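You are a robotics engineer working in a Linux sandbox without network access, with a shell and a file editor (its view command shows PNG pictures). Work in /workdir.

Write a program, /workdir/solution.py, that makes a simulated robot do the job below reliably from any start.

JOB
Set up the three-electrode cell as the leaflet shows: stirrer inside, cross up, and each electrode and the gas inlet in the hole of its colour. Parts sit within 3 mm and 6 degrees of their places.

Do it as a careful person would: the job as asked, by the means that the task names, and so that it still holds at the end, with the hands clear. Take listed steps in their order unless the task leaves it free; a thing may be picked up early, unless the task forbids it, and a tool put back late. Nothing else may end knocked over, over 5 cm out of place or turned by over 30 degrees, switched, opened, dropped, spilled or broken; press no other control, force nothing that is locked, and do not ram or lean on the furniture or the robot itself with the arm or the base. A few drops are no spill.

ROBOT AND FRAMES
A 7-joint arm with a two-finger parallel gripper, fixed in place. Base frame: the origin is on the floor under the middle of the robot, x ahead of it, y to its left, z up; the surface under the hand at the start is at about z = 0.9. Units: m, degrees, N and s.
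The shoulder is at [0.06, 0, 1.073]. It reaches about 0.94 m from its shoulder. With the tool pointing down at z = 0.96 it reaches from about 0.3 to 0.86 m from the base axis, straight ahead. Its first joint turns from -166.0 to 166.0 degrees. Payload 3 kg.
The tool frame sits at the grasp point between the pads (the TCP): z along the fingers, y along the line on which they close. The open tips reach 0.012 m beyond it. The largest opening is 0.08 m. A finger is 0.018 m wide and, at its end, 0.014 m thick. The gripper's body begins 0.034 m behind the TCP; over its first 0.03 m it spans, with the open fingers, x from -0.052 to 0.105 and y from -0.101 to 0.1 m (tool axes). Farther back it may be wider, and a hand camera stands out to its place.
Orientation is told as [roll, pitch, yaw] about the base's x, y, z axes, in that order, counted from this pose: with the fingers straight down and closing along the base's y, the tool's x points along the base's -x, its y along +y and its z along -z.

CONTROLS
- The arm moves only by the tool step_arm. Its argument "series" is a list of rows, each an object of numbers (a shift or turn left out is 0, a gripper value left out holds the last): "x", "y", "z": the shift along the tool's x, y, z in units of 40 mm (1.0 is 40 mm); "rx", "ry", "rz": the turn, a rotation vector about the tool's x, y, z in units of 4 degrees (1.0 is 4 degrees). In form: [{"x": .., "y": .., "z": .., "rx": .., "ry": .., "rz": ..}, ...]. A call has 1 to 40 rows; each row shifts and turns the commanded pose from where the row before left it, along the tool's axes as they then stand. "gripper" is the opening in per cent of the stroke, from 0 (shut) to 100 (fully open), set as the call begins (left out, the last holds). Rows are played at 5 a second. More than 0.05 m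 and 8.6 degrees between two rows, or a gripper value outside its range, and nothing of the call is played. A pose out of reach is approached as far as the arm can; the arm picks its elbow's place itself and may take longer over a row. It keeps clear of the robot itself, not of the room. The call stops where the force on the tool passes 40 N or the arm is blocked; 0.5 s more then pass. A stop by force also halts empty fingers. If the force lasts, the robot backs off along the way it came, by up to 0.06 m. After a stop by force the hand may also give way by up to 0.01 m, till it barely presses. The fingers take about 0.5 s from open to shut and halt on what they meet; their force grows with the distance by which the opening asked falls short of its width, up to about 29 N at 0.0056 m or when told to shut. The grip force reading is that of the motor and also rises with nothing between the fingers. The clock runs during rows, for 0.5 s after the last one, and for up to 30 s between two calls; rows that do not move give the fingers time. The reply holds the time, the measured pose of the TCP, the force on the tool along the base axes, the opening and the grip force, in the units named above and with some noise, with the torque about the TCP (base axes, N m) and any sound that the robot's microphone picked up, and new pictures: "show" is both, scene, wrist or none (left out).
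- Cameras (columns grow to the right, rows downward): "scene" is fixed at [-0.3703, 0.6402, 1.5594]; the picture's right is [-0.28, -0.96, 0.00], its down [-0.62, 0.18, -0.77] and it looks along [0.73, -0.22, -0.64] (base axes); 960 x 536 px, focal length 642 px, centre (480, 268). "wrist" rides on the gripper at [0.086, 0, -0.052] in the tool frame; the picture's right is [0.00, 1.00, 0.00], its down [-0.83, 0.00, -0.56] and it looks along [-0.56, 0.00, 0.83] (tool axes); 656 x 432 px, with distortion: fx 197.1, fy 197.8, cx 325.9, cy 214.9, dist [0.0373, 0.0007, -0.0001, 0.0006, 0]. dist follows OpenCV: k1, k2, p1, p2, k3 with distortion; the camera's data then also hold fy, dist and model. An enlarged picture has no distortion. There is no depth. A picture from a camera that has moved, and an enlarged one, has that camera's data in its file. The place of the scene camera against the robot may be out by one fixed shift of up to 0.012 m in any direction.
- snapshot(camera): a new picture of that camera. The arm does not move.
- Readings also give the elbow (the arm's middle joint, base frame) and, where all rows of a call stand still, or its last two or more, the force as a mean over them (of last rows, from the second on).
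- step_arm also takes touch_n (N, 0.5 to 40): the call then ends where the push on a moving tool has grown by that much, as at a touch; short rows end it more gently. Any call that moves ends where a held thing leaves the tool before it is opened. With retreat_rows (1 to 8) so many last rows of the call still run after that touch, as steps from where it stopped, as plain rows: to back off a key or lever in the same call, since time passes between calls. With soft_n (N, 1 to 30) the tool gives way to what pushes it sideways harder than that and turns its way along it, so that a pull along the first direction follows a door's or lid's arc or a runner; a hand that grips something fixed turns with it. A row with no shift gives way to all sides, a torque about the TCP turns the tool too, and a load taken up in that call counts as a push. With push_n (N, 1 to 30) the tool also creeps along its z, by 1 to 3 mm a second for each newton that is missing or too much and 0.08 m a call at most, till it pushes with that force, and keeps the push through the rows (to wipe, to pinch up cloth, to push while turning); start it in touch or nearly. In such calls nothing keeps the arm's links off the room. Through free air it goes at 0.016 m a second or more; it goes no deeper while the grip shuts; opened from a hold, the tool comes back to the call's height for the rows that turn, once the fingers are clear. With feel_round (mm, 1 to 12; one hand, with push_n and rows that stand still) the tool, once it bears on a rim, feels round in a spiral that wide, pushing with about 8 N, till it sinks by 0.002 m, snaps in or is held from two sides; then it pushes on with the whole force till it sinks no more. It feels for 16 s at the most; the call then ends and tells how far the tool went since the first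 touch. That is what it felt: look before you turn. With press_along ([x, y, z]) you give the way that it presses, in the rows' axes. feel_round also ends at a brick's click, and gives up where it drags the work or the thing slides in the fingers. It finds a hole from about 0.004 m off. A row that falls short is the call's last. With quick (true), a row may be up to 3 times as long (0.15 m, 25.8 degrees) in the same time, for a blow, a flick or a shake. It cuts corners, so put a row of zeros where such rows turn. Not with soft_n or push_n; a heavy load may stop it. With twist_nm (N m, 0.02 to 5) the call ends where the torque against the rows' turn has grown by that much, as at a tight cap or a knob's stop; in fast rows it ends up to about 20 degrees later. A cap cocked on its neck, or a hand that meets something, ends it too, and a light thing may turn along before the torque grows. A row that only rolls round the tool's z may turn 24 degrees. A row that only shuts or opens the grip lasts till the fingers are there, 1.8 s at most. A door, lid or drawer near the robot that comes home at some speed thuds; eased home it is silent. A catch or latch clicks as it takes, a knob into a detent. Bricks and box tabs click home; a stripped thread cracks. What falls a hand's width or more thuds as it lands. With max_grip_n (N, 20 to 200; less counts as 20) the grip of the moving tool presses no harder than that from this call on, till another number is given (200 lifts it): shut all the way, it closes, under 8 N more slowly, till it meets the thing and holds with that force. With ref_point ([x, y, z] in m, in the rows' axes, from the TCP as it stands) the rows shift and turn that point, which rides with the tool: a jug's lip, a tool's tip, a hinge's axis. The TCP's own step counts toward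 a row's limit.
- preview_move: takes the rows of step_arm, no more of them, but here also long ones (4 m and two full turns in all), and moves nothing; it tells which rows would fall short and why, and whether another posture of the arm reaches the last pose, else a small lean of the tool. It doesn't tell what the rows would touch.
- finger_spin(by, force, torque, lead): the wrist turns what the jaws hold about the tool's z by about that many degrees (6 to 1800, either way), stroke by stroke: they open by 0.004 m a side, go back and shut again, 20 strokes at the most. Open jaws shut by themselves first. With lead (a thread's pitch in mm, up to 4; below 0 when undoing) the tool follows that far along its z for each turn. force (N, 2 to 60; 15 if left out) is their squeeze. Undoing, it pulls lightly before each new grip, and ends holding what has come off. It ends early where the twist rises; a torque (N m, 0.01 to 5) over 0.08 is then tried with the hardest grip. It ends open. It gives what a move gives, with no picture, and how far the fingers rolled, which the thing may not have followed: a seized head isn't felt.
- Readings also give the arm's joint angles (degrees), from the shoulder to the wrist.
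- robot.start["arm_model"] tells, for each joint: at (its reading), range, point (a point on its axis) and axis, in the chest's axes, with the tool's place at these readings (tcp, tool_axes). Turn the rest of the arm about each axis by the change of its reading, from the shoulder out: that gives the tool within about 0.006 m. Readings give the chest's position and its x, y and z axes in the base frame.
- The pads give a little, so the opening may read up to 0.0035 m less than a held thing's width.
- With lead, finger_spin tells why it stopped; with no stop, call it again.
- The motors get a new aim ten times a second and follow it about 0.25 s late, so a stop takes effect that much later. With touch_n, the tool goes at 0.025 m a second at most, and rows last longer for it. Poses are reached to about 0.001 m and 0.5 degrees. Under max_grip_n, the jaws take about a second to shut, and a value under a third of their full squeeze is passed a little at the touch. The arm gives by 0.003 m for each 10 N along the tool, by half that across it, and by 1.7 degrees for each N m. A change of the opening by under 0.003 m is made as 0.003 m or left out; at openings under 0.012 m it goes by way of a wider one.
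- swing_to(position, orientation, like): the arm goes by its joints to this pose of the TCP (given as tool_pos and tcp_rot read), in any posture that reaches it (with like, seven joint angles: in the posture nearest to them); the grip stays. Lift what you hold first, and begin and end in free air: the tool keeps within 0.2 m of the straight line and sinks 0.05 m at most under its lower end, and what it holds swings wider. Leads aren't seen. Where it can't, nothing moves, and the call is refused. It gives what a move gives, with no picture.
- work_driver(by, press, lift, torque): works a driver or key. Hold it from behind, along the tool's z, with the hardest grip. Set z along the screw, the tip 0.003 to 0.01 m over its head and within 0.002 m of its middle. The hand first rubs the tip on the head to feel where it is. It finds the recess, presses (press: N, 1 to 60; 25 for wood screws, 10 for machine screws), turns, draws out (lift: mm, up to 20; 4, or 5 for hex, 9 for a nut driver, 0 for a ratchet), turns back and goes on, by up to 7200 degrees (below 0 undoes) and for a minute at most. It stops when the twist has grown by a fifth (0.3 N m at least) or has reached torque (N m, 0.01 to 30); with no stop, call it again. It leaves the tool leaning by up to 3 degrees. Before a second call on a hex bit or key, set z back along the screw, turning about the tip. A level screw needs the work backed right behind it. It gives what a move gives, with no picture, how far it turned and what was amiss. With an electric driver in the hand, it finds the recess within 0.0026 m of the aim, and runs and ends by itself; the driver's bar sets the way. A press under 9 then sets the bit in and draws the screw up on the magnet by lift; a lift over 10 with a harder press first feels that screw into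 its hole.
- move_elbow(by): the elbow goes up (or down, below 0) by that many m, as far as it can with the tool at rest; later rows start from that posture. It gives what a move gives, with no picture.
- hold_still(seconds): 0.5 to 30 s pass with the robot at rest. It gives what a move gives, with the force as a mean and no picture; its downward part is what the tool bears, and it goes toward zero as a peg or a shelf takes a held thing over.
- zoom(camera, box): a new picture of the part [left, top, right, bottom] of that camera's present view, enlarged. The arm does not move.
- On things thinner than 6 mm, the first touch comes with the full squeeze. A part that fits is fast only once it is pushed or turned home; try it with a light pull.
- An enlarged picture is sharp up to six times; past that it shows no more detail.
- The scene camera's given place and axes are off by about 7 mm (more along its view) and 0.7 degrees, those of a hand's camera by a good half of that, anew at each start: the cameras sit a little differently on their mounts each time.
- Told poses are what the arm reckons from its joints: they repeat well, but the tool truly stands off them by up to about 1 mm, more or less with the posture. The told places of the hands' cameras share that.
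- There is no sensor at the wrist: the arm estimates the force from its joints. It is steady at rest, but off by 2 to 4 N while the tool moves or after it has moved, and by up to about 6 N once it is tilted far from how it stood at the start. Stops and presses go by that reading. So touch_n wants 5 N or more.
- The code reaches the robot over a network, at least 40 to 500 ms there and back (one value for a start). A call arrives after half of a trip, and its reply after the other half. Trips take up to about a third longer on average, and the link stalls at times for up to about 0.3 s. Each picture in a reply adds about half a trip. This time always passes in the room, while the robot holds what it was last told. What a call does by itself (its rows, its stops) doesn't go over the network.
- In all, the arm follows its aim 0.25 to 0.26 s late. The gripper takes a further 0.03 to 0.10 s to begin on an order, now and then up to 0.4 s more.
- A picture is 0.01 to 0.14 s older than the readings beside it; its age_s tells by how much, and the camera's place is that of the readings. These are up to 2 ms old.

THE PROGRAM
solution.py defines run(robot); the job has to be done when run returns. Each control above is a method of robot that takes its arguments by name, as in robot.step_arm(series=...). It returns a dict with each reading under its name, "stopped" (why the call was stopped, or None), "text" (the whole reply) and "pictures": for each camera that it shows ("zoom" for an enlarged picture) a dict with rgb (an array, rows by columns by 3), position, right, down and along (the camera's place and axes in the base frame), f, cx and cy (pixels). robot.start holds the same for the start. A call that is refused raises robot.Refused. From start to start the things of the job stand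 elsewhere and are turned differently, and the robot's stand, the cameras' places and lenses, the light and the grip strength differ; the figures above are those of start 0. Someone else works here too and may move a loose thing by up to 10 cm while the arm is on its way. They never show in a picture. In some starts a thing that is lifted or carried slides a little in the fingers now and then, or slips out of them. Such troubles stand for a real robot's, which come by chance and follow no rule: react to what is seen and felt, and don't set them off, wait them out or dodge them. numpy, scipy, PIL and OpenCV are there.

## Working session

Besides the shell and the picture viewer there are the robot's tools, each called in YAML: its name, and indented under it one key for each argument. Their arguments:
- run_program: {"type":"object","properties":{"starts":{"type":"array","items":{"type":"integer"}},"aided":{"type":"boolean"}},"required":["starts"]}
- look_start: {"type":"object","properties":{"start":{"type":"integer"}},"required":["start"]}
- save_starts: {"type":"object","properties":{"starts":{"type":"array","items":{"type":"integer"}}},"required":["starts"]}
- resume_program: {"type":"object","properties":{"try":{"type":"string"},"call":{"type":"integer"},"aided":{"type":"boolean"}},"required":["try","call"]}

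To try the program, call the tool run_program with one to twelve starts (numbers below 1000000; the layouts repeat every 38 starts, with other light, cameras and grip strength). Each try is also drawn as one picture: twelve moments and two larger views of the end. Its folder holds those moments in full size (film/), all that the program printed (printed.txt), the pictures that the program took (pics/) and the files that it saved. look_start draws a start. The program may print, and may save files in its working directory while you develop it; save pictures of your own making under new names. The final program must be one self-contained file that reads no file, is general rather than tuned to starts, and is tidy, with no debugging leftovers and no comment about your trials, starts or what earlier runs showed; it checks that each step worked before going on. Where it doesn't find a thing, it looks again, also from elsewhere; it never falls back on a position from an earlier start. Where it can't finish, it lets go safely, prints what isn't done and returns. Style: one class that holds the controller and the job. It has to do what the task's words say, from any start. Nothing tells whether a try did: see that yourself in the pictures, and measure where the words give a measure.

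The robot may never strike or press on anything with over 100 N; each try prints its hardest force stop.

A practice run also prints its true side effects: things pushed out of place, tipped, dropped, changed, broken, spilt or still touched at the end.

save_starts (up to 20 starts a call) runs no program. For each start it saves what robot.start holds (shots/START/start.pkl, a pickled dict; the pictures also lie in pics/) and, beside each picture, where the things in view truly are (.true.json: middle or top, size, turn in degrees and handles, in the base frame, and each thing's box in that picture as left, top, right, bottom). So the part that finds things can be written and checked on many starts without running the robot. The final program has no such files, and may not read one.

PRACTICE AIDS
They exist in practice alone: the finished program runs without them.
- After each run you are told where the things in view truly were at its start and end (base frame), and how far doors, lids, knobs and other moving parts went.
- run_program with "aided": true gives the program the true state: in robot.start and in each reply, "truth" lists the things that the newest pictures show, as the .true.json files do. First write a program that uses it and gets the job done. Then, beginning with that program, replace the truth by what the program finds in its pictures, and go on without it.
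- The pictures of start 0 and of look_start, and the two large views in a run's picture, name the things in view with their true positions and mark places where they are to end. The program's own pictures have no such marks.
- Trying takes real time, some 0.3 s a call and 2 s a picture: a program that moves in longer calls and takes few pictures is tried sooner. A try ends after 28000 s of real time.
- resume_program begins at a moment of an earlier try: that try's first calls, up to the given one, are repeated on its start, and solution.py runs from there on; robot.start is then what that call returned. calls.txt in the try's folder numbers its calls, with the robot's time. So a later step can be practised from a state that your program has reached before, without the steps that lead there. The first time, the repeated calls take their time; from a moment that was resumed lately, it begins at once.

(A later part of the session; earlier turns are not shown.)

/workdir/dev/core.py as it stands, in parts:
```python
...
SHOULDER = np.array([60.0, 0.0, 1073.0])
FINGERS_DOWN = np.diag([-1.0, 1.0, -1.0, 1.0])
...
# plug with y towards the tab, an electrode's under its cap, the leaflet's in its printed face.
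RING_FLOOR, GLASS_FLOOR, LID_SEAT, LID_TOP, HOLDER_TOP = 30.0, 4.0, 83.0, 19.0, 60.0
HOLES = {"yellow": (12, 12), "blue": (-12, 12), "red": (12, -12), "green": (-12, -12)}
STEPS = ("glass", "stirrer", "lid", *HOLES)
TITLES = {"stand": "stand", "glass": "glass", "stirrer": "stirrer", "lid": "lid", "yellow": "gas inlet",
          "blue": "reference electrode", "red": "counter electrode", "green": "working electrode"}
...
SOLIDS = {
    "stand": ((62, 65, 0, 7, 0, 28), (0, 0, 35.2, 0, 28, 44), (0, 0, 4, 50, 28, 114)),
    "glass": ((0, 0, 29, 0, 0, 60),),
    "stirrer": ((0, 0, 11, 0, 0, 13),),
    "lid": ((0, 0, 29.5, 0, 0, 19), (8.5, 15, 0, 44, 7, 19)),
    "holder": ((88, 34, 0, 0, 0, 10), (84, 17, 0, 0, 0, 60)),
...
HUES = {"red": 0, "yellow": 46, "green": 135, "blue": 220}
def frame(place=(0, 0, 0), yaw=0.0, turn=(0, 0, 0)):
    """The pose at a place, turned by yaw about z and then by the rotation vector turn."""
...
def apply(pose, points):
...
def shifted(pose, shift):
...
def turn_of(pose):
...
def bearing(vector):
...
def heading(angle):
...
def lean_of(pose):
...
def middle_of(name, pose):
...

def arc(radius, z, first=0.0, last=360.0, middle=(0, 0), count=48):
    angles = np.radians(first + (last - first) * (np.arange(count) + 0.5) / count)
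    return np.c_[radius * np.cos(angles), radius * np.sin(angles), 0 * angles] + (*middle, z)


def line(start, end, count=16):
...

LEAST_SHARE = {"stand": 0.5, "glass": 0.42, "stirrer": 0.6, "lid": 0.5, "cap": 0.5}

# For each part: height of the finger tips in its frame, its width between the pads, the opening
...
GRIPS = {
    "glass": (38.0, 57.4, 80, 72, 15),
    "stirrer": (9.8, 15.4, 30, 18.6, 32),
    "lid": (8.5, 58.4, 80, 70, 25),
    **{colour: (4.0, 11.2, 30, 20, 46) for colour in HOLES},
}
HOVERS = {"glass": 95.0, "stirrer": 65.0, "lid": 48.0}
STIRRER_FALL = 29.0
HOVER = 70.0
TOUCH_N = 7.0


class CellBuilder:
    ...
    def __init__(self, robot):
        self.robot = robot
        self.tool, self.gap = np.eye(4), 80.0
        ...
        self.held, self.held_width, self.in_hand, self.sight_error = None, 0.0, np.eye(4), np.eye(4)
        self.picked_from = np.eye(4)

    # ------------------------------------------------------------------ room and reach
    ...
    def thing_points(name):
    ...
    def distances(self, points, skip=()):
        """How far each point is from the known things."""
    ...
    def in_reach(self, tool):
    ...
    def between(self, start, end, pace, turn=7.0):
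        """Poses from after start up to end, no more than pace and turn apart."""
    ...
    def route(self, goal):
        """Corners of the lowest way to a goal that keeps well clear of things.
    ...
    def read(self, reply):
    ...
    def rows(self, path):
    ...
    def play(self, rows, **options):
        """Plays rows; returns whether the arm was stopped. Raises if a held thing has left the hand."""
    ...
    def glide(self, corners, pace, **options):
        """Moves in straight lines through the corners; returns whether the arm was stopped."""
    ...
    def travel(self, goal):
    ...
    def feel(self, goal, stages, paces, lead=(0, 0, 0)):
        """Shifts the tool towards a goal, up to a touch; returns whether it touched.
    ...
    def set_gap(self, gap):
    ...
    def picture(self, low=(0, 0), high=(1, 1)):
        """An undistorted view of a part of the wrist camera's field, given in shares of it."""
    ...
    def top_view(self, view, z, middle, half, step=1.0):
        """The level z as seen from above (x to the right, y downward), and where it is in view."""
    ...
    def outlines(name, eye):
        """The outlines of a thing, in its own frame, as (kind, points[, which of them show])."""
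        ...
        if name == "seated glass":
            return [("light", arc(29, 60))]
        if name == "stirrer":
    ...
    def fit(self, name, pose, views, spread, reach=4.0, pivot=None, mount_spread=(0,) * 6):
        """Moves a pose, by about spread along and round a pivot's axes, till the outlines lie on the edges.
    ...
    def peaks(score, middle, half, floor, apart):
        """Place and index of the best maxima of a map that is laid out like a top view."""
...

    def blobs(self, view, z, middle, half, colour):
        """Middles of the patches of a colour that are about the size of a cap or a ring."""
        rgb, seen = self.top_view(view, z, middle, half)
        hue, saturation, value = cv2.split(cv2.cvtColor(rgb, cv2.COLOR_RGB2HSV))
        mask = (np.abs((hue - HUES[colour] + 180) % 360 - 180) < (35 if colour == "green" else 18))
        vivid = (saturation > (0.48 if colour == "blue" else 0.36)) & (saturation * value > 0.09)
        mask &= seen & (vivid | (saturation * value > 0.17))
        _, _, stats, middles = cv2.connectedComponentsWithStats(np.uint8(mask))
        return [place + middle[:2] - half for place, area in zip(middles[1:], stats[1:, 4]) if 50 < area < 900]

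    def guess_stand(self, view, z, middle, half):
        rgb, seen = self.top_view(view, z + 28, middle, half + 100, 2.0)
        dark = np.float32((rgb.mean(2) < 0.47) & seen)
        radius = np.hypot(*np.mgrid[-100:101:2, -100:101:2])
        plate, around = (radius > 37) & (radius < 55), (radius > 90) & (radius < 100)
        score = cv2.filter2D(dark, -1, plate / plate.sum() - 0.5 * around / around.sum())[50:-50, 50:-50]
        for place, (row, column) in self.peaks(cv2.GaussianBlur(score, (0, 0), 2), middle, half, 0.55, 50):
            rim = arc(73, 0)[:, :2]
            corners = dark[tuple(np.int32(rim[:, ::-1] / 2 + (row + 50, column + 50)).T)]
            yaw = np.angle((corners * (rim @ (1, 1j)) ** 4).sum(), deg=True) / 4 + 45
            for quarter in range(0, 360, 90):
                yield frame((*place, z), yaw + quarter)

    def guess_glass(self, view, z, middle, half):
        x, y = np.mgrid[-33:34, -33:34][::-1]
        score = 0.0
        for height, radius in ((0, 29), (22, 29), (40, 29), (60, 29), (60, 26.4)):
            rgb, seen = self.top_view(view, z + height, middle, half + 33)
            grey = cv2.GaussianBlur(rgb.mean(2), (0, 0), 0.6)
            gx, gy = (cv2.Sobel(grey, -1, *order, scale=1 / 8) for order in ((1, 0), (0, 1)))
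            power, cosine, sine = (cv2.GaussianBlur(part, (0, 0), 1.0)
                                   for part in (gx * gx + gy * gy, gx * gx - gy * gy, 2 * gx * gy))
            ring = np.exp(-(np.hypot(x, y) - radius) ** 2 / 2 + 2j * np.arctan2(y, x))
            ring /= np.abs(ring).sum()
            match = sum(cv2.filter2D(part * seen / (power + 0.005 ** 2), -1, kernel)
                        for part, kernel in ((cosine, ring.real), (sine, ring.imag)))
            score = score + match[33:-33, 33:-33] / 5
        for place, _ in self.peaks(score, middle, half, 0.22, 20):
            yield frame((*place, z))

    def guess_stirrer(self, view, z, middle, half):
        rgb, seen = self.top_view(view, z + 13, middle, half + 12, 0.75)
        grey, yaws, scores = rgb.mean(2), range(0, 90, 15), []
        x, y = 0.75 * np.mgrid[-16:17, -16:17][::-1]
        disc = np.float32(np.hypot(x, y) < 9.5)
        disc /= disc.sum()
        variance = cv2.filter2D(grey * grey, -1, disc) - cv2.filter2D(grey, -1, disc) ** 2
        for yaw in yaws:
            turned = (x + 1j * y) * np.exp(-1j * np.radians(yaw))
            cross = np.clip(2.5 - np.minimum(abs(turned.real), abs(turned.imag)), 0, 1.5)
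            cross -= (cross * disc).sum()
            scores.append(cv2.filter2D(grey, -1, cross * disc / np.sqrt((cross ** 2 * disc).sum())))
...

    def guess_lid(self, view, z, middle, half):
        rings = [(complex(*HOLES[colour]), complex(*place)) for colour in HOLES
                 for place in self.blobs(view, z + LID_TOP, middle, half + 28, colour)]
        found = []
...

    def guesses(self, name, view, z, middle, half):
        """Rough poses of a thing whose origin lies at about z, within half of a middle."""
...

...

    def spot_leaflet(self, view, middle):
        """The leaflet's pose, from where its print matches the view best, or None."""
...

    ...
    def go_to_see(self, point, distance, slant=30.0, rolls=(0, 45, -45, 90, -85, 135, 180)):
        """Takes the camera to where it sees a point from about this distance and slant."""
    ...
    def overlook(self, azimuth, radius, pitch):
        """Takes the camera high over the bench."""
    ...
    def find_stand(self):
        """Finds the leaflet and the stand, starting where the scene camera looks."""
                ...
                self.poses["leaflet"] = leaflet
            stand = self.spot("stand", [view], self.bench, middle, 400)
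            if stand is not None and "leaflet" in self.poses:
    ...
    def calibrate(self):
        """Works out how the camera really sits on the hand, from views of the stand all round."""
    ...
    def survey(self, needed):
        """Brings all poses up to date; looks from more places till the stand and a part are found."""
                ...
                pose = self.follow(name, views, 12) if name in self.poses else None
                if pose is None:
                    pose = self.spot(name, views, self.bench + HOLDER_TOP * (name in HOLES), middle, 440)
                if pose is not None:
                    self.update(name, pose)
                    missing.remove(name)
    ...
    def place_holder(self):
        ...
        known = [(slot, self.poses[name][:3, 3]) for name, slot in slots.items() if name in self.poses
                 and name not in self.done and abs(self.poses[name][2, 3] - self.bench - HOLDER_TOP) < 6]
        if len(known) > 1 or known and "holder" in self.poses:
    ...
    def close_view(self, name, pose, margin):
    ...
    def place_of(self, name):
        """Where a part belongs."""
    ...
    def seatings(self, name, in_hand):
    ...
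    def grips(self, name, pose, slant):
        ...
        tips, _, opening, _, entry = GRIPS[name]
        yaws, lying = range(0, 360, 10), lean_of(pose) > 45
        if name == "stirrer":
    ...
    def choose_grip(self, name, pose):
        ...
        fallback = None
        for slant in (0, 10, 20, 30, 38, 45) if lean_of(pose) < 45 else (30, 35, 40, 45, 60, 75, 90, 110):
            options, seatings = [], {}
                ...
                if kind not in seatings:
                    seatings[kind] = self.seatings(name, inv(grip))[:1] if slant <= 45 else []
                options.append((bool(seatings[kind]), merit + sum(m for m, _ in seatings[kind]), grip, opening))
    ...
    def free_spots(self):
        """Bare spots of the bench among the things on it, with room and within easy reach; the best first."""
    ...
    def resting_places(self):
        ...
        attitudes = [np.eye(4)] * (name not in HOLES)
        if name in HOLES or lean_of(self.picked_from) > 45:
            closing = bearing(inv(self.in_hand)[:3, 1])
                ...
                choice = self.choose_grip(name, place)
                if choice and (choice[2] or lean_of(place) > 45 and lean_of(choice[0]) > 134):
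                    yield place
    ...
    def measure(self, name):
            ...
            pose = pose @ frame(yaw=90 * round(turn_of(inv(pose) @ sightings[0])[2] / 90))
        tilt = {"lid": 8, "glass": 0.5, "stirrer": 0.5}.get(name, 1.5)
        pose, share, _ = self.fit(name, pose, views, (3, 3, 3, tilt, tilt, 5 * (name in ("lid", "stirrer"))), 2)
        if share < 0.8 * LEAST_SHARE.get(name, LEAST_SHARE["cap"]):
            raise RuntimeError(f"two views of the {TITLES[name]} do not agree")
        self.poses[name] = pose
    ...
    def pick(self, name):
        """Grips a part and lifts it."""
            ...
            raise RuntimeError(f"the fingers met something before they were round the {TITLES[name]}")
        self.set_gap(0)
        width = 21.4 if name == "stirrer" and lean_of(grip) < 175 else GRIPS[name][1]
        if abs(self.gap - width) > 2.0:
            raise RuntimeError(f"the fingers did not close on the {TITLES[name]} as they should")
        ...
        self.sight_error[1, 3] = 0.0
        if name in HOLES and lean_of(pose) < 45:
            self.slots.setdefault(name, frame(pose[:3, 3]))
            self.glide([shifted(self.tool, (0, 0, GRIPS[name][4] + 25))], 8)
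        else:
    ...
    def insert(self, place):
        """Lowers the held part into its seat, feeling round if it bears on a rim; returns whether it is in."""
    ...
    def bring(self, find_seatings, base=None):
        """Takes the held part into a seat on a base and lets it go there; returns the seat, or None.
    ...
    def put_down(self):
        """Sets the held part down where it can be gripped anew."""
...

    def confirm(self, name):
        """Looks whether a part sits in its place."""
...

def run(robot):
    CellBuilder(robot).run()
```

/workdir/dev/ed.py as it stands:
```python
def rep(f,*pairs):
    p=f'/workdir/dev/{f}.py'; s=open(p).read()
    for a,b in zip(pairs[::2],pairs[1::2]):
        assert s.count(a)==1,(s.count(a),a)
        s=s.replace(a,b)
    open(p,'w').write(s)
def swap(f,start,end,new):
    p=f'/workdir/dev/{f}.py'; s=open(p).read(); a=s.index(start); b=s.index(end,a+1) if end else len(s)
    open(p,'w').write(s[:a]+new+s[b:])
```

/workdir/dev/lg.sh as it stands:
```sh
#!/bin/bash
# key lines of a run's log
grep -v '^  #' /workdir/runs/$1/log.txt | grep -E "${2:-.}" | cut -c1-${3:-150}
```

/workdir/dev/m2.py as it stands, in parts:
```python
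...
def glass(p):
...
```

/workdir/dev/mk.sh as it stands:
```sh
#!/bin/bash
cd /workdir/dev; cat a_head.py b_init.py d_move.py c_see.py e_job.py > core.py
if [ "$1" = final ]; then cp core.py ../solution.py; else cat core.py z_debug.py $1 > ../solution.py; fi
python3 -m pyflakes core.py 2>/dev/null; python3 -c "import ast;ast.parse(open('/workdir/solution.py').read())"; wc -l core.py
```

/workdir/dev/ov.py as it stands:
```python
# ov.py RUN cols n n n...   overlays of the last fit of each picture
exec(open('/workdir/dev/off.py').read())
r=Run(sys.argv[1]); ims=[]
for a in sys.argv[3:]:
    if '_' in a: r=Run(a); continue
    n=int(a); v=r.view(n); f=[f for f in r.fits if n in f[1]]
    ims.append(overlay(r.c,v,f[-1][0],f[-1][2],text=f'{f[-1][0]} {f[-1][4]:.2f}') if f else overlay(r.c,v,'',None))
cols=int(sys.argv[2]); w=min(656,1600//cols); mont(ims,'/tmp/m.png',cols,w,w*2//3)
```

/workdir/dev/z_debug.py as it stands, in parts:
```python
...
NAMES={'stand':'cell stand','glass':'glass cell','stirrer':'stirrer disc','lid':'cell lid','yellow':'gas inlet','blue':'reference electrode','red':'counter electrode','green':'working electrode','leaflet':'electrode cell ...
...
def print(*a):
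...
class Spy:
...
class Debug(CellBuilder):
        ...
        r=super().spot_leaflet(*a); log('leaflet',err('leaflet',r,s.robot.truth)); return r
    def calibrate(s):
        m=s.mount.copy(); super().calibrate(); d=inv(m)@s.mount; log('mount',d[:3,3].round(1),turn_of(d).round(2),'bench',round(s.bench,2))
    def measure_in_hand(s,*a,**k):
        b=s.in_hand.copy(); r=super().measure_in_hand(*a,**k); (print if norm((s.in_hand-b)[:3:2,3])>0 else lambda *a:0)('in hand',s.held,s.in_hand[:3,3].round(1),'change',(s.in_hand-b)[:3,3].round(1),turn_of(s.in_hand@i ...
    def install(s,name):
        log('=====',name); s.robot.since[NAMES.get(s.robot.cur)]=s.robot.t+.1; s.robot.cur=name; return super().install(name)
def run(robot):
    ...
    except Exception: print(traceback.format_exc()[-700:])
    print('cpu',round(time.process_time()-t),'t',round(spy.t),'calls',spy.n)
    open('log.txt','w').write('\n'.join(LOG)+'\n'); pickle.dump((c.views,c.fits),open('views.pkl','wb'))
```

```bash
cd /workdir; cat > /tmp/e.py <<'E'
import sys; sys.path.insert(0,'/workdir/dev')
from ed import *
rep('a_head','''def arc(radius''','''def is_lying(pose):
    return lean_of(pose) > 45


def laid(name, place, yaw):
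    """The pose of a part that lies on its side with its middle over a place."""
    _, _, radius, _, _, high = SOLIDS[name][0]
    return frame(np.add(place, (0, 0, radius)), yaw) @ frame(turn=(0, 90, 0)) @ frame((0, 0, -high / 2))


def shape_of(name, pose):
    return "lying " + name if name in HOLES and is_lying(pose) else name


def arc(radius''',
'''STEPS = ("glass", "stirrer", "lid", *HOLES)
''','''STEPS = {"glass": "stand", "stirrer": "glass", "lid": "glass", **dict.fromkeys(HOLES, "lid")}
''')
rep('b_init','''LEAST_SHARE = {"stand": 0.5, "glass": 0.42, "stirrer": 0.6, "lid": 0.5, "cap": 0.5}
''','''# The share of a thing's outlines that has to lie on edges for it to count as seen.
LEAST_SHARE = {"stand": 0.5, "glass": 0.42, "stirrer": 0.6, "lid": 0.5, **dict.fromkeys(HOLES, 0.5)}

# Where a thing may be, as (height over the bench, lying): first as it is laid out, then after a fall.
LEVELS = {
    "stand": ((0, False),),
    "glass": ((0, False), (RING_FLOOR, False), (0, True), (PLATE_TOP, True)),
    "stirrer": ((0, False), (RING_FLOOR + GLASS_FLOOR, False), (PLATE_TOP, False)),
    "lid": ((0, False), (LID_SEAT, False), (PLATE_TOP, False)),
    **dict.fromkeys(HOLES, ((HOLDER_TOP, False), (LID_SEAT + LID_TOP, False), (0, True), (PLATE_TOP, True))),
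}
''','"stirrer": (9.8, 15.4, 30, 18.6, 32)','"stirrer": (10.3, 15.4, 30, 19.4, 32)','STIRRER_FALL = 29.0','STIRRER_FALL = 28.5',
'TOUCH_N = 7.0\n','TOUCH_N = 7.0\nTRIES = 9\n')
rep('a_head','RING_FLOOR, GLASS_FLOOR, LID_SEAT, LID_TOP, HOLDER_TOP = 30.0,','PLATE_TOP, RING_FLOOR, GLASS_FLOOR, LID_SEAT, LID_TOP, HOLDER_TOP = 28.0, 30.0,')
swap('c_see','''    def blobs(''','''    def guess_stand(''','''    def blobs(self, view, z, middle, half, colour):
        """Middle and long direction of each patch of a colour that is about the size of a cap or a ring."""
        rgb, seen = self.top_view(view, z, middle, half)
        hue, saturation, value = cv2.split(cv2.cvtColor(rgb, cv2.COLOR_RGB2HSV))
        mask = (np.abs((hue - HUES[colour] + 180) % 360 - 180) < (35 if colour == "green" else 18))
        vivid = (saturation > (0.48 if colour == "blue" else 0.36)) & (saturation * value > 0.09)
        mask &= seen & (vivid | (saturation * value > 0.17))
        _, labels, stats, middles = cv2.connectedComponentsWithStats(np.uint8(mask))
        for label in 1 + np.flatnonzero((stats[1:, 4] > 50) & (stats[1:, 4] < 900)):
            offsets = (np.argwhere(labels == label)[:, ::-1] - middles[label]) @ (1, 1j)
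            yield middles[label] + middle[:2] - half, np.angle((offsets ** 2).sum(), deg=True) / 2

    def edge_match(self, view, z, middle, half, kernels):
        """How well the edges in the level z match each kernel, which holds their doubled directions."""
        border = len(kernels[0]) // 2
        rgb, seen = self.top_view(view, z, middle, half + border)
        grey = cv2.GaussianBlur(rgb.mean(2), (0, 0), 0.6)
        gx, gy = (cv2.Sobel(grey, -1, *order, scale=1 / 8) for order in ((1, 0), (0, 1)))
        power, cosine, sine = (cv2.GaussianBlur(part, (0, 0), 1.0)
                               for part in (gx * gx + gy * gy, gx * gx - gy * gy, 2 * gx * gy))
        cosine, sine = (part * seen / (power + 0.005 ** 2) for part in (cosine, sine))
        return np.array([(cv2.filter2D(cosine, -1, kernel.real) + cv2.filter2D(sine, -1, kernel.imag))
                         / np.abs(kernel).sum() for kernel in kernels])[:, border:-border, border:-border]

''')
swap('c_see','''    def guess_glass(''','''    def guess_stirrer(''','''    def guess_glass(self, view, z, middle, half):
        x, y = np.mgrid[-33:34, -33:34][::-1]
        score = 0.0
        for height, radius in ((0, 29), (22, 29), (40, 29), (60, 29), (60, 26.4)):
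            ring = np.exp(-(np.hypot(x, y) - radius) ** 2 / 2 + 2j * np.arctan2(y, x))
            score = score + self.edge_match(view, z + height, middle, half, [ring])[0] / 5
        for place, _ in self.peaks(score, middle, half, 0.22, 20):
            yield frame((*place, z))

    def guess_lying_glass(self, view, z, middle, half):
        eye, yaws, count = self.eye(view), range(0, 180, 10), int(half / 50) + 1
        ticks = half * ((2 * np.arange(count) + 1) / count - 1)
        for tile in middle[:2] + list(itertools.product(ticks, ticks)):
            if norm(tile - eye[:2]) < 1.5 * (eye[2] - z) and self.top_view(view, z + 29, tile, 50, 10)[1].any():
                kernels = np.zeros((len(yaws), 161, 161), complex)
                for kernel, yaw in zip(kernels, yaws):
                    pose = laid("glass", (*tile, z), yaw)
                    for _, points in self.outlines("glass", apply(inv(pose), eye)):
                        rays = apply(pose, points) - eye
                        flat = (eye + rays * (z + 29 - eye[2]) / rays[:, 2:])[:, :2] - tile
                        cells = np.int32(np.clip(flat[:, ::-1] + 80.5, 0, 160))
                        kernel[tuple(cells.T)] = -np.exp(2j * np.angle(np.gradient(flat @ (1, 1j))))
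                scores = self.edge_match(view, z + 29, tile, 50, kernels)
                for place, cell in itertools.islice(self.peaks(scores.max(0), tile, 50, 0.3, 3), 3):
                    for flip in (0, 180):
                        yield laid("glass", (*place, z), yaws[scores[:, cell[0], cell[1]].argmax()] + flip)

''')
rep('c_see','for place in self.blobs(view, z + LID_TOP','for place, _ in self.blobs(view, z + LID_TOP',
'self.top_view(view, z + 28, middle, half + 100, 2.0)','self.top_view(view, z + PLATE_TOP, middle, half + 100, 2.0)')
swap('c_see','''    def guesses(''','''    def spot_leaflet(''','''    def guesses(self, name, view, z, lying, middle, half):
        """Rough poses of a thing that stands or lies at the level z, within half of a middle."""
        if name not in HOLES:
            return list(getattr(self, f"guess_{'lying_' * lying}{name}")(view, z, middle, half))
        blobs = self.blobs(view, z + (6 if lying else 12), middle, half + 20, name)
        if lying:
            return [laid(name, (*place, z), yaw + turn) for place, yaw in blobs
                    for turn in (0, -8, 8, -16, 16, 180, 172, 188, 164, 196)]
        return [frame((*place, z)) for place, _ in blobs]

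    def plausible(self, name, pose, view):
        """False for the leaflet's drawings, for hidden or empty places and for what would hang in the air."""
        place, eye = middle_of(name, pose), self.eye(view)
        if "leaflet" in self.poses:
            far, near = apply(inv(self.poses["leaflet"]), [place, eye])
            crossing = near + (far - near) * near[2] / (near[2] - far[2])
            if far[2] < 6 and abs(crossing[0]) < 210 and crossing[1] < 305:
                return False
        foot = place - (0, 0, SOLIDS[name][0][2] if is_lying(pose) else SOLIDS[name][0][5] / 2)
        if foot[2] < self.bench + 15:
            if name != "stand" and self.distances(line(foot, eye, 80), set(self.poses) - {"stand"}).min() == 0:
                return False
        elif abs(foot[2] - self.bench - LEVELS[name][0][0]) > 10 and self.distances(foot[None], (name,))[0] > 6:
            return False
        return (norm(place[:2] - SHOULDER[:2]) < 1020
                and all(other != name or norm(place - empty) > 15 for other, empty in self.phantoms))

    def best_fit(self, name, candidates):
        """Of pairs of a view and a rough pose, the pose that fits its view best, or None."""
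        best, best_share = None, LEAST_SHARE[name]
        for view, guess in candidates:
            if self.plausible(name, guess, view):
                turns = name in ("stand", "stirrer") or is_lying(guess)
                spread = (6, 6, 4, 4, 4, 10) if name == "lid" else (6, 6, 0, 0, 0, 10 * turns)
                pose, share, _ = self.fit(shape_of(name, guess), guess, [view], spread, 9 if name == "stand" else 3)
                if share > best_share:
                    best, best_share = pose, share
        return best

    def spot(self, name, views, levels, middle, half):
        """The pose of a thing, on one of the levels, in whichever of the views shows it best; or None."""
        return self.best_fit(name, [(view, guess) for view in views for height, lying in levels
                                    for guess in self.guesses(name, view, self.bench + height, lying, middle, half)])

    def follow(self, name, views, half):
        """The pose of a known thing if the views show it within half of where it was, else None."""
        old = self.poses[name]
        middle = middle_of(name, old)
        z = middle[2] - SOLIDS[name][0][2] if is_lying(old) else old[2, 3]
        near = [(view, guess) for view in views * (name != "stand")
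                for guess in self.guesses(name, view, z, is_lying(old), middle, half)]
        return self.best_fit(name, [(view, old) for view in views] + near)

''')
rep('e_job','self.spot("stand", [view], self.bench, middle, 400)','self.spot("stand", [view], LEVELS["stand"], middle, 400)',
'''                if pose is None:
                    pose = self.spot(name, views, self.bench + HOLDER_TOP * (name in HOLES), middle, 440)
''','''                if pose is None:
                    levels = LEVELS[name] if name in self.handled else LEVELS[name][:1]
                    pose = self.spot(name, views, levels, middle, 440)
''',
'and name not in self.done and abs(self.poses[name][2, 3] - self.bench - HOLDER_TOP) < 6]','and name not in self.handled]',
'''        tilt = {"lid": 8, "glass": 0.5, "stirrer": 0.5}.get(name, 1.5)
        pose, share, _ = self.fit(name, pose, views, (3, 3, 3, tilt, tilt, 5 * (name in ("lid", "stirrer"))), 2)
        if share < 0.8 * LEAST_SHARE.get(name, LEAST_SHARE["cap"]):
''','''        tilt = {"lid": 8, "glass": 0.5, "stirrer": 0.5}.get(name, 4 if is_lying(pose) else 1.5)
        turn = 5 * (name in ("lid", "stirrer") or is_lying(pose))
        pose, share, _ = self.fit(shape_of(name, pose), pose, views, (3, 3, 3, tilt, tilt, turn), 2)
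        if share < 0.65 * LEAST_SHARE[name]:
''',
'''        self.set_gap(0)
        width = 21.4 if name == "stirrer" and lean_of(grip) < 175 else GRIPS[name][1]
''','''        self.handled.add(name)
        width = 21.4 if name == "stirrer" and lean_of(grip) < 175 else GRIPS[name][1]
        # A stirrer that is centred first and held softly falls straight when it is let go.
        for gap in (width - 1.4, width + 5, width - 1.4) if name == "stirrer" else (0,):
            self.set_gap(gap)
''','if abs(self.gap - width) > 2.0:','if abs(self.gap - width) > (0.9 if name == "stirrer" else 2.0):',
'''        if name in HOLES and lean_of(pose) < 45:
            self.slots.setdefault(name, frame(pose[:3, 3]))
''','''        if name in HOLES and not is_lying(pose):
            self.slots.setdefault(name, frame(pose[:3, 3]))
''',
'yaws, lying = range(0, 360, 10), lean_of(pose) > 45','yaws, lying = range(0, 360, 10), is_lying(pose)',
'for slant in (0, 10, 20, 30, 38, 45) if lean_of(pose) < 45 else (30, 35, 40, 45, 60, 75, 90, 110):','for slant in (45, 40, 50, 35, 55, 70, 90, 110) if is_lying(pose) else (0, 10, 20, 30, 38, 45):',
'[:1] if slant <= 45 else []','[:1] if slant <= 55 else []',
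'if name in HOLES or lean_of(self.picked_from) > 45:','if name in HOLES or is_lying(self.picked_from):',
'lean_of(place) > 45 and lean_of(choice[0]) > 134','is_lying(place) and lean_of(choice[0]) > 124')
rep('b_init','        self.picked_from = np.eye(4)\n','        self.picked_from, self.handled = np.eye(4), set()\n')
swap('e_job','    def confirm(self, name):','\n\ndef run(robot)','''    def look_at_place(self, name):
        """The pose of a part that is at or near its place, as seen from close by."""
        self.poses[name] = place = self.place_of(name)
        self.go_to_see(apply(place, (0, 0, SOLIDS[name][0][5])), 170, 6 if name in ("glass", "stirrer") else 30)
        view = self.close_view(name, place, 18)
        if name == "stirrer":
            pose = self.follow(name, [view], 17)
        else:
            shape = "seated glass" if name == "glass" else name
            pose, share, _ = self.fit(shape, place, [view], (2, 2, 0, 0, 0, 2 * (name == "lid")), 3)
            pose = pose if share > 0.55 and norm((pose - place)[:3, 3]) < 3 else None
        if pose is None:
            del self.poses[name]
            raise RuntimeError(f"the {TITLES[name]} does not sit in its place")
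        return pose

    def draw_stirrer(self, pose, place):
        """Draws the stirrer to its place under the tip of one finger, with the other outside the glass."""
        gap, options = 56.0, []
        for yaw, side, lead in itertools.product(range(0, 360, 10), (1, -1), (-3, 0, 3)):
            grip = frame((0, 0, 25), yaw) @ FINGERS_DOWN @ frame((0, -side * (gap / 2 + 7 + lead), 0))
            finger = apply(grip, (self.finger + (0, gap / 2, 0)) * (1, side, 1))
            slack = min(26.4 - norm(apply(inv(place) @ end, finger)[:, :2], axis=1).max() for end in (pose, place))
            tools = [shifted(end @ grip, (0, 0, z)) for end in (pose, place) for z in (8, 60)]
            if slack > 1 and all(map(self.in_reach, tools)):
                options.append((min(slack, *(self.room(tool, gap, ("glass", "stirrer", "stand")) for tool in tools)), grip))
        room, grip = max(options, key=lambda option: option[0], default=(0, None))
        if room < 1:
            raise RuntimeError("there is no room to centre the stirrer")
        self.set_gap(gap)
        self.travel(shifted(pose @ grip, (0, 0, 60)))
        self.feel(pose @ grip, np.outer((48, 4, -1.8), (0, 0, 1)), (4, 4, 1))
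        if (self.tool - pose @ grip)[2, 3] < 2:
            self.glide([place @ inv(pose) @ self.tool], 1.5, touch_n=15.0)
        self.glide([shifted(self.tool, (0, 0, 60))], 8)

    def confirm(self, name):
        """Makes sure that a part sits in its place."""
        pose, place = self.look_at_place(name), self.place_of(name)
        if name == "lid":
            self.poses[name] = pose
        for tries_left in (3, 2, 1, 0) if name == "stirrer" else ():
            pose = pose @ frame(yaw=90 * round(turn_of(inv(pose) @ place)[2] / 90))
            slack = 1.0 if tries_left else 1.5
            if norm((pose - place)[:2, 3]) < 2 * slack and abs(turn_of(inv(pose) @ place)[2]) < 4 * slack:
                break
            if not tries_left:
                raise RuntimeError("the stirrer is not in the middle of the glass")
            self.draw_stirrer(pose, place)
            pose = self.look_at_place(name)
        self.done.append(name)

    def is_home(self, name):
        """Whether a part has been found in its seat, as after a fall."""
        off = (self.poses[name] - self.place_of(name))[:3, 3]
        return name in self.handled and norm(off[:2]) < (20 if name == "stirrer" else 5) and abs(off[2]) < 3

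    def install(self, name):
        """Brings a part to its place, or to where it can be gripped better."""
        self.survey(name)
        if self.held or not self.is_home(name):
            if not self.held:
                self.pick(name)
            if self.bring(lambda: self.seatings(name, self.in_hand), "lid" if name in HOLES else "stand") is None:
                return self.put_down()
        self.confirm(name)

    def back_off(self):
        """Takes the hand up and away from whatever it is close to."""
        if self.tool[2, 3] < self.bench + 200:
            if not self.held:
                self.set_gap(min(max(self.gap + 8, 24), 80))
            self.glide([self.tool @ frame((0, 0, -HOVER))], 12)

    def persist(self, step, finished, tries=TRIES):
        """Repeats a step, whatever goes wrong in it, till it is finished or the tries are used up."""
        for _ in range(tries):
            if finished():
                break
            try:
                self.back_off()
                step()
            except (RuntimeError, self.robot.Refused) as trouble:
                print(f"Trouble: {trouble}.")

    def get_bearings(self):
        self.glide([shifted(self.tool, (0, 0, max(1255 - self.tool[2, 3], 0)))], 40)
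        self.find_stand()
        self.calibrate()

    def set_down_anyhow(self):
        """Lowers the held part as it hangs onto a bare spot and lets it go."""
        name, spot = self.held, self.free_spots()[0]
        pose = self.tool @ self.in_hand
        foot = np.array([*pose[:2, 3], apply(pose, self.thing_points(name))[:, 2].min()])
        self.travel(shifted(self.tool, spot - foot + (0, 0, 30)))
        self.feel(self.tool, [(0, 0, -45)], [3])
        self.let_go()

    def do_steps(self, names):
        for name in names:
            if STEPS[name] in ("stand", *self.done):
                self.persist(lambda: self.install(name), lambda: name in self.done)
                self.persist(self.put_down, lambda: not self.held, 1)
                self.persist(self.set_down_anyhow, lambda: not self.held, 2)

    def run(self):
        self.persist(self.get_bearings, lambda: self.calibrated, 5)
        if self.calibrated:
            self.do_steps(STEPS)
            for name in [name for name in HOLES if name in self.done]:
                self.done.remove(name)
                self.persist(lambda: self.confirm(name), lambda: name in self.done, 1)
                self.do_steps([name])
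            azimuth = bearing(self.poses["stand"][:3, 3] - SHOULDER)
            self.persist(lambda: self.overlook(azimuth, 480, 3), lambda: self.tool[2, 3] > self.bench + 330, 3)
        left = [TITLES[name] for name in STEPS if name not in self.done]
        print(f"Not in place: {', '.join(left)}." if left else "The cell is set up.")
''')
rep('z_debug','''    def install(s,name):''','''    def draw_stirrer(s,pose,place):
        print('draw',(pose-place)[:2,3].round(1),turn_of(inv(place)@pose)[2].round()); return super().draw_stirrer(pose,place)
    def install(s,name):''','''    print('cpu',''','''    if c.calibrated: c.picture()
    print('cpu',''','''    def calibrate(s):
        m=s.mount.copy(); super().calibrate();''','''    def calibrate(s):
        m=s.mount.copy(); super().calibrate();''')
E
python3 /tmp/e.py; cat > dev/x2.py <<'E'
# deliberate off-centre release of the stirrer, stop after it
_b=Debug.let_go
def let_go(s):
    if s.held=='stirrer' and s.tool[2,3]>960: s.glide([s.tool@frame((0,0,-24))],8); s.glide([s.tool@frame((OFF[0],OFF[1],0),yaw=OFF[2])],8)
    _b(s)
Debug.let_go=let_go
rng=np.random.default_rng(int(time.time()*1000)%100000); OFF=(*(rng.uniform(5,12)*heading(rng.uniform(0,360))[:2]),rng.uniform(-15,15))
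def _run(s):
    s.persist(s.get_bearings, lambda: s.calibrated, 5); s.do_steps(['glass','stirrer']); print(s.done)
Debug.run=_run
E
dev/mk.sh x2.py
```

```text
1232 core.py
```

run_program:
  starts: [0,11,16]
  aided: true

```text
start 0: the program ran to its end; ended at 373 s after 105 calls; force stops 0; side effects: none; picture: runs/025_start0/film.png
truly, at the start (base frame, m): cell stand middle [0.325, 0.544, 0.957], turned -52.0 degrees; glass cell middle [0.112, 0.605, 0.93], turned 64.0 degrees; stirrer disc middle [0.071, 0.702, 0.907], turned 132.0 degrees; cell lid middle [0.284, 0.706, 0.909], turned 8.0 degrees; reference electrode middle [0.423, 0.42, 0.953], turned -73.0 degrees; working electrode middle [0.434, 0.382, 0.953], turned -73.0 degrees; gas inlet middle [0.446, 0.343, 0.954], turned -73.0 degrees; counter electrode middle [0.457, 0.305, 0.953], turned -73.0 degrees; electrode holder middle [0.44, 0.363, 0.93], turned -73.0 degrees
truly, at the end (base frame, m): cell stand middle [0.325, 0.544, 0.957], turned -52.0 degrees; glass cell middle [0.32, 0.539, 0.96], turned 148.0 degrees; stirrer disc middle [0.071, 0.702, 0.907], turned 132.0 degrees; cell lid middle [0.284, 0.706, 0.909], turned 8.0 degrees; reference electrode middle [0.423, 0.42, 0.953], turned -73.0 degrees; working electrode middle [0.434, 0.382, 0.953], turned -73.0 degrees; gas inlet middle [0.446, 0.343, 0.954], turned -73.0 degrees; counter electrode middle [0.457, 0.305, 0.953], turned -73.0 degrees; electrode cell leaflet middle [0.549, 0.674, 1.033], turned -45.0 degrees; electrode holder middle [0.44, 0.363, 0.93], turned -73.0 degrees; lid rest middle [0.172, 0.766, 0.903], turned -45.0 degrees; wash bottle middle [0.621, 0.905, 1.005], turned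 165.0 degrees
feel glass
Trouble: the glass does not sit in its place.
Trouble: the glass does not sit in its place.
Trouble: the glass does not sit in its place.
Trouble: the glass does not sit in its place.
Trouble: the glass does not sit in its place.
Trouble: the glass does not sit in its place.
Trouble: the glass does not sit in its place.
Trouble: the glass does not sit in its place.
Trouble: the glass does not sit in its place.
[]
cpu 470 t 373 calls 105

start 11: the program ran to its end; ended at 195 s after 91 calls; force stops 0; side effects: none; picture: runs/025_start11/film.png
truly, at the start (base frame, m): cell stand middle [0.409, 0.535, 0.957], turned -49.0 degrees; glass cell middle [0.47, 0.379, 0.93], turned 122.0 degrees; stirrer disc middle [0.335, 0.657, 0.907], turned -94.0 degrees; cell lid middle [0.154, 0.653, 0.909], turned -32.0 degrees; reference electrode middle [0.533, 0.466, 0.953], turned -46.0 degrees; working electrode middle [0.561, 0.437, 0.953], turned -46.0 degrees; gas inlet middle [0.588, 0.408, 0.954], turned -46.0 degrees; counter electrode middle [0.616, 0.379, 0.953], turned -46.0 degrees; electrode holder middle [0.575, 0.423, 0.93], turned -46.0 degrees; electrode cell leaflet middle [0.627, 0.642, 1.033], turned -55.0 degrees
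truly, at the end (base frame, m): cell stand middle [0.409, 0.535, 0.957], turned -49.0 degrees; glass cell middle [0.404, 0.53, 0.96], turned -102.0 degrees; stirrer disc middle [0.405, 0.531, 0.941], turned 40.0 degrees; cell lid middle [0.154, 0.653, 0.909], turned -32.0 degrees; reference electrode middle [0.533, 0.466, 0.953], turned -46.0 degrees; working electrode middle [0.561, 0.437, 0.953], turned -46.0 degrees; gas inlet middle [0.588, 0.408, 0.954], turned -46.0 degrees; electrode cell leaflet middle [0.627, 0.642, 1.033], turned -55.0 degrees; electrode holder middle [0.575, 0.423, 0.93], turned -46.0 degrees; lid rest middle [0.243, 0.766, 0.903], turned -45.0 degrees; wash bottle middle [0.692, 0.905, 1.005], turned 165.0 degrees; funnel middle [0.834, 0.764, 0.962], turned 135.0 degrees
draw [8.2 2.1] -3.0
['glass', 'stirrer']
cpu 14 t 193 calls 91

start 16: the program ran to its end; ended at 160 s after 89 calls; force stops 0; side effects: none; picture: runs/025_start16/film.png
truly, at the start (base frame, m): cell stand middle [0.443, 0.44, 0.957], turned 109.0 degrees; glass cell middle [0.339, 0.551, 0.93], turned 11.0 degrees; stirrer disc middle [0.226, 0.526, 0.907], turned -34.0 degrees; cell lid middle [0.268, 0.743, 0.909], turned -104.0 degrees; reference electrode middle [0.527, 0.284, 0.953], turned -33.0 degrees; working electrode middle [0.561, 0.263, 0.953], turned -33.0 degrees; gas inlet middle [0.594, 0.241, 0.954], turned -33.0 degrees; counter electrode middle [0.628, 0.22, 0.953], turned -33.0 degrees; lid rest middle [0.278, 0.66, 0.903], turned -45.0 degrees
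truly, at the end (base frame, m): cell stand middle [0.443, 0.44, 0.957], turned 109.0 degrees; glass cell middle [0.449, 0.442, 0.96], turned -6.0 degrees; stirrer disc middle [0.45, 0.443, 0.941], turned -160.0 degrees; cell lid middle [0.268, 0.743, 0.909], turned -104.0 degrees; reference electrode middle [0.527, 0.284, 0.953], turned -33.0 degrees; working electrode middle [0.561, 0.263, 0.953], turned -33.0 degrees; gas inlet middle [0.594, 0.241, 0.954], turned -33.0 degrees; counter electrode middle [0.628, 0.22, 0.953], turned -33.0 degrees; electrode cell leaflet middle [0.587, 0.582, 1.033], turned -46.0 degrees; electrode holder middle [0.578, 0.252, 0.93], turned -33.0 degrees; lid rest middle [0.278, 0.66, 0.903], turned -45.0 degrees; wash bottle middle [0.727, 0.799, 1.005], turned 165.0 degrees; funnel middle [0.87, 0.658, 0.962], turned 135.0 degrees
draw [6.5 1.2] 9.0
['glass', 'stirrer']
cpu 15 t 160 calls 89
```

```bash
cd /workdir; grep -h "fit seated" runs/01[89]*/log.txt runs/025*/log.txt | awk '{printf "%s ",$6}'; echo; dev/lg.sh 025_start0 "fit|spot glass" | head -8 | tail -5; n=$(grep -m1 "fit seated" runs/025_start0/log.txt | sed 's/.*\[\([0-9]*\)\] share.*/\1/'); m=$(grep -m1 "fit seated" runs/025_start11/log.txt | sed 's/.*\[\([0-9]*\)\] share.*/\1/'); python3 dev/ov.py 025_start0 2 $n 025_start11 $m;  dev/lg.sh 025_start16 "spot stirrer" | tail -2
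```

```text
0.83 0.96 0.98 0.79 1.00 0.94 0.85 0.92 1.00 0.81 0.52 0.21 0.23 0.23 0.21 0.42 0.17 0.23 0.42 0.92 0.92 
spot glass [27] 4 ERR -0.4 -0.9 -0.1 lean 0.0/0
fit glass [25, 27] share 0.81 moved [ 0.1 -0.  -0.1] ERR -0.4 -0.6 -0.8 lean 0.3/0
fit stand [37] share 0.97 moved [-0.9 -0.5  0. ] ERR 0.0 -0.2 -0.1 a0.2 lean 0.0/0
fit seated glass [48] share 0.52 moved [ 0.  -0.6  0. ] ERR -0.4 -0.1 -0.1 lean 0.0/0
spot glass [50, 51, 52, 53] 476 ERR -0.6 -1.6 -0.1 lean 0.0/0
spot stirrer [79] 2 ERR -0.2 -0.5 0.5 a0.5 lean 0.0/0
spot stirrer [88] 2 ERR -0.8 -0.0 0.5 a-0.3 lean 0.0/0
```

View /tmp/m.png

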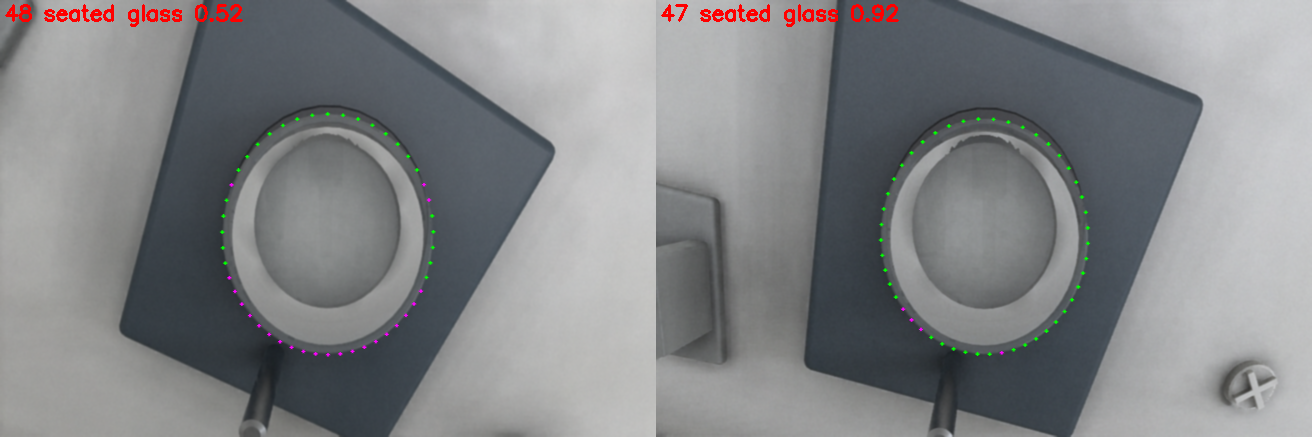

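```bash
cd /workdir; cat > /tmp/e.py <<'E'
import sys; sys.path.insert(0,'/workdir/dev')
from ed import *
rep('c_see','return [("light", arc(29, 60))]','return [("light", arc(29, 60, near + 75, near + 285))]',
'''        ticks = half * ((2''','''        ticks, found = half * ((2''','''/ count - 1)
''','''/ count - 1), []
''','''                for place, cell in itertools.islice(self.peaks(scores.max(0), tile, 50, 0.3, 3), 3):
                    for flip in (0, 180):
                        yield laid("glass", (*place, z), yaws[scores[:, cell[0], cell[1]].argmax()] + flip)
''','''                for place, (row, column) in self.peaks(scores.max(0), tile, 50, 0.3, 6):
                    found.append((scores[:, row, column].max(), *place, yaws[scores[:, row, column].argmax()]))
        for (_, x, y, yaw), flip in itertools.product(sorted(found)[-10:], (0, 180)):
            yield laid("glass", (x, y, z), yaw + flip)
''')
rep('e_job','6 if name in ("glass", "stirrer") else 30)','{"glass": 12, "stirrer": 6}.get(name, 30))')
E
python3 /tmp/e.py; cat > dev/x3.py <<'E'
# deliberate drops
rng=np.random.default_rng(int(time.time()*1000)%100000); todo=set(DROPS); _t=Debug.travel
def travel(s,goal):
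    if s.held in todo:
        name=s.held; todo.discard(name)
        if name=='glass':
            spot=s.free_spots()[rng.integers(3)]
            for _ in range(200):
                tool=frame(spot+(0,0,62),rng.uniform(0,360))@frame(turn=(0,rng.choice([-40,40]),0))@FINGERS_DOWN
                if s.in_reach(tool) and s.room(tool,80)>10: break
            _t(s,tool)
        else:
            path=[]; corners=s.route(goal)
            for a,b in zip([s.tool,*corners],corners): path+=s.between(a,b,30)
            s.play(s.rows(path[:rng.integers(1,len(path))]))
        s.read(s.robot.step_arm(series=[{'z':0.}]*4,gripper=min(100.,(s.gap+14)/0.8))); s.held=None; s.read(s.robot.hold_still(seconds=3.))
        s.close_view(name,s.tool@s.in_hand,200); s.robot.pending=name
        raise RuntimeError('test drop '+name)
    return _t(s,goal)
Debug.travel=travel
_s=Debug.survey
def survey(s,needed):
    try: return _s(s,needed)
    finally:
        if getattr(s.robot,'pending',None)==needed:
            T=s.robot.truth[NAMES[needed]]; s.robot.pending=None; P=s.poses.get(needed)
            print('fell',needed,T['centre'],T['tilt'],'seen',None if P is None else (apply(P,(0,0,-7 if needed in HOLES else SOLIDS[needed][0][5]/2)).round(),round(lean_of(P))))
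Debug.survey=survey; Spy.pending=None
E
(echo 'DROPS=["glass"]'; cat dev/x3.py; echo 'def _run(s):
    s.persist(s.get_bearings, lambda: s.calibrated, 5); s.persist(lambda: s.install("glass"), lambda: s.done, 5); print(s.done)
Debug.run=_run') > dev/x4.py; dev/mk.sh x4.py
```

```text
1233 core.py
```

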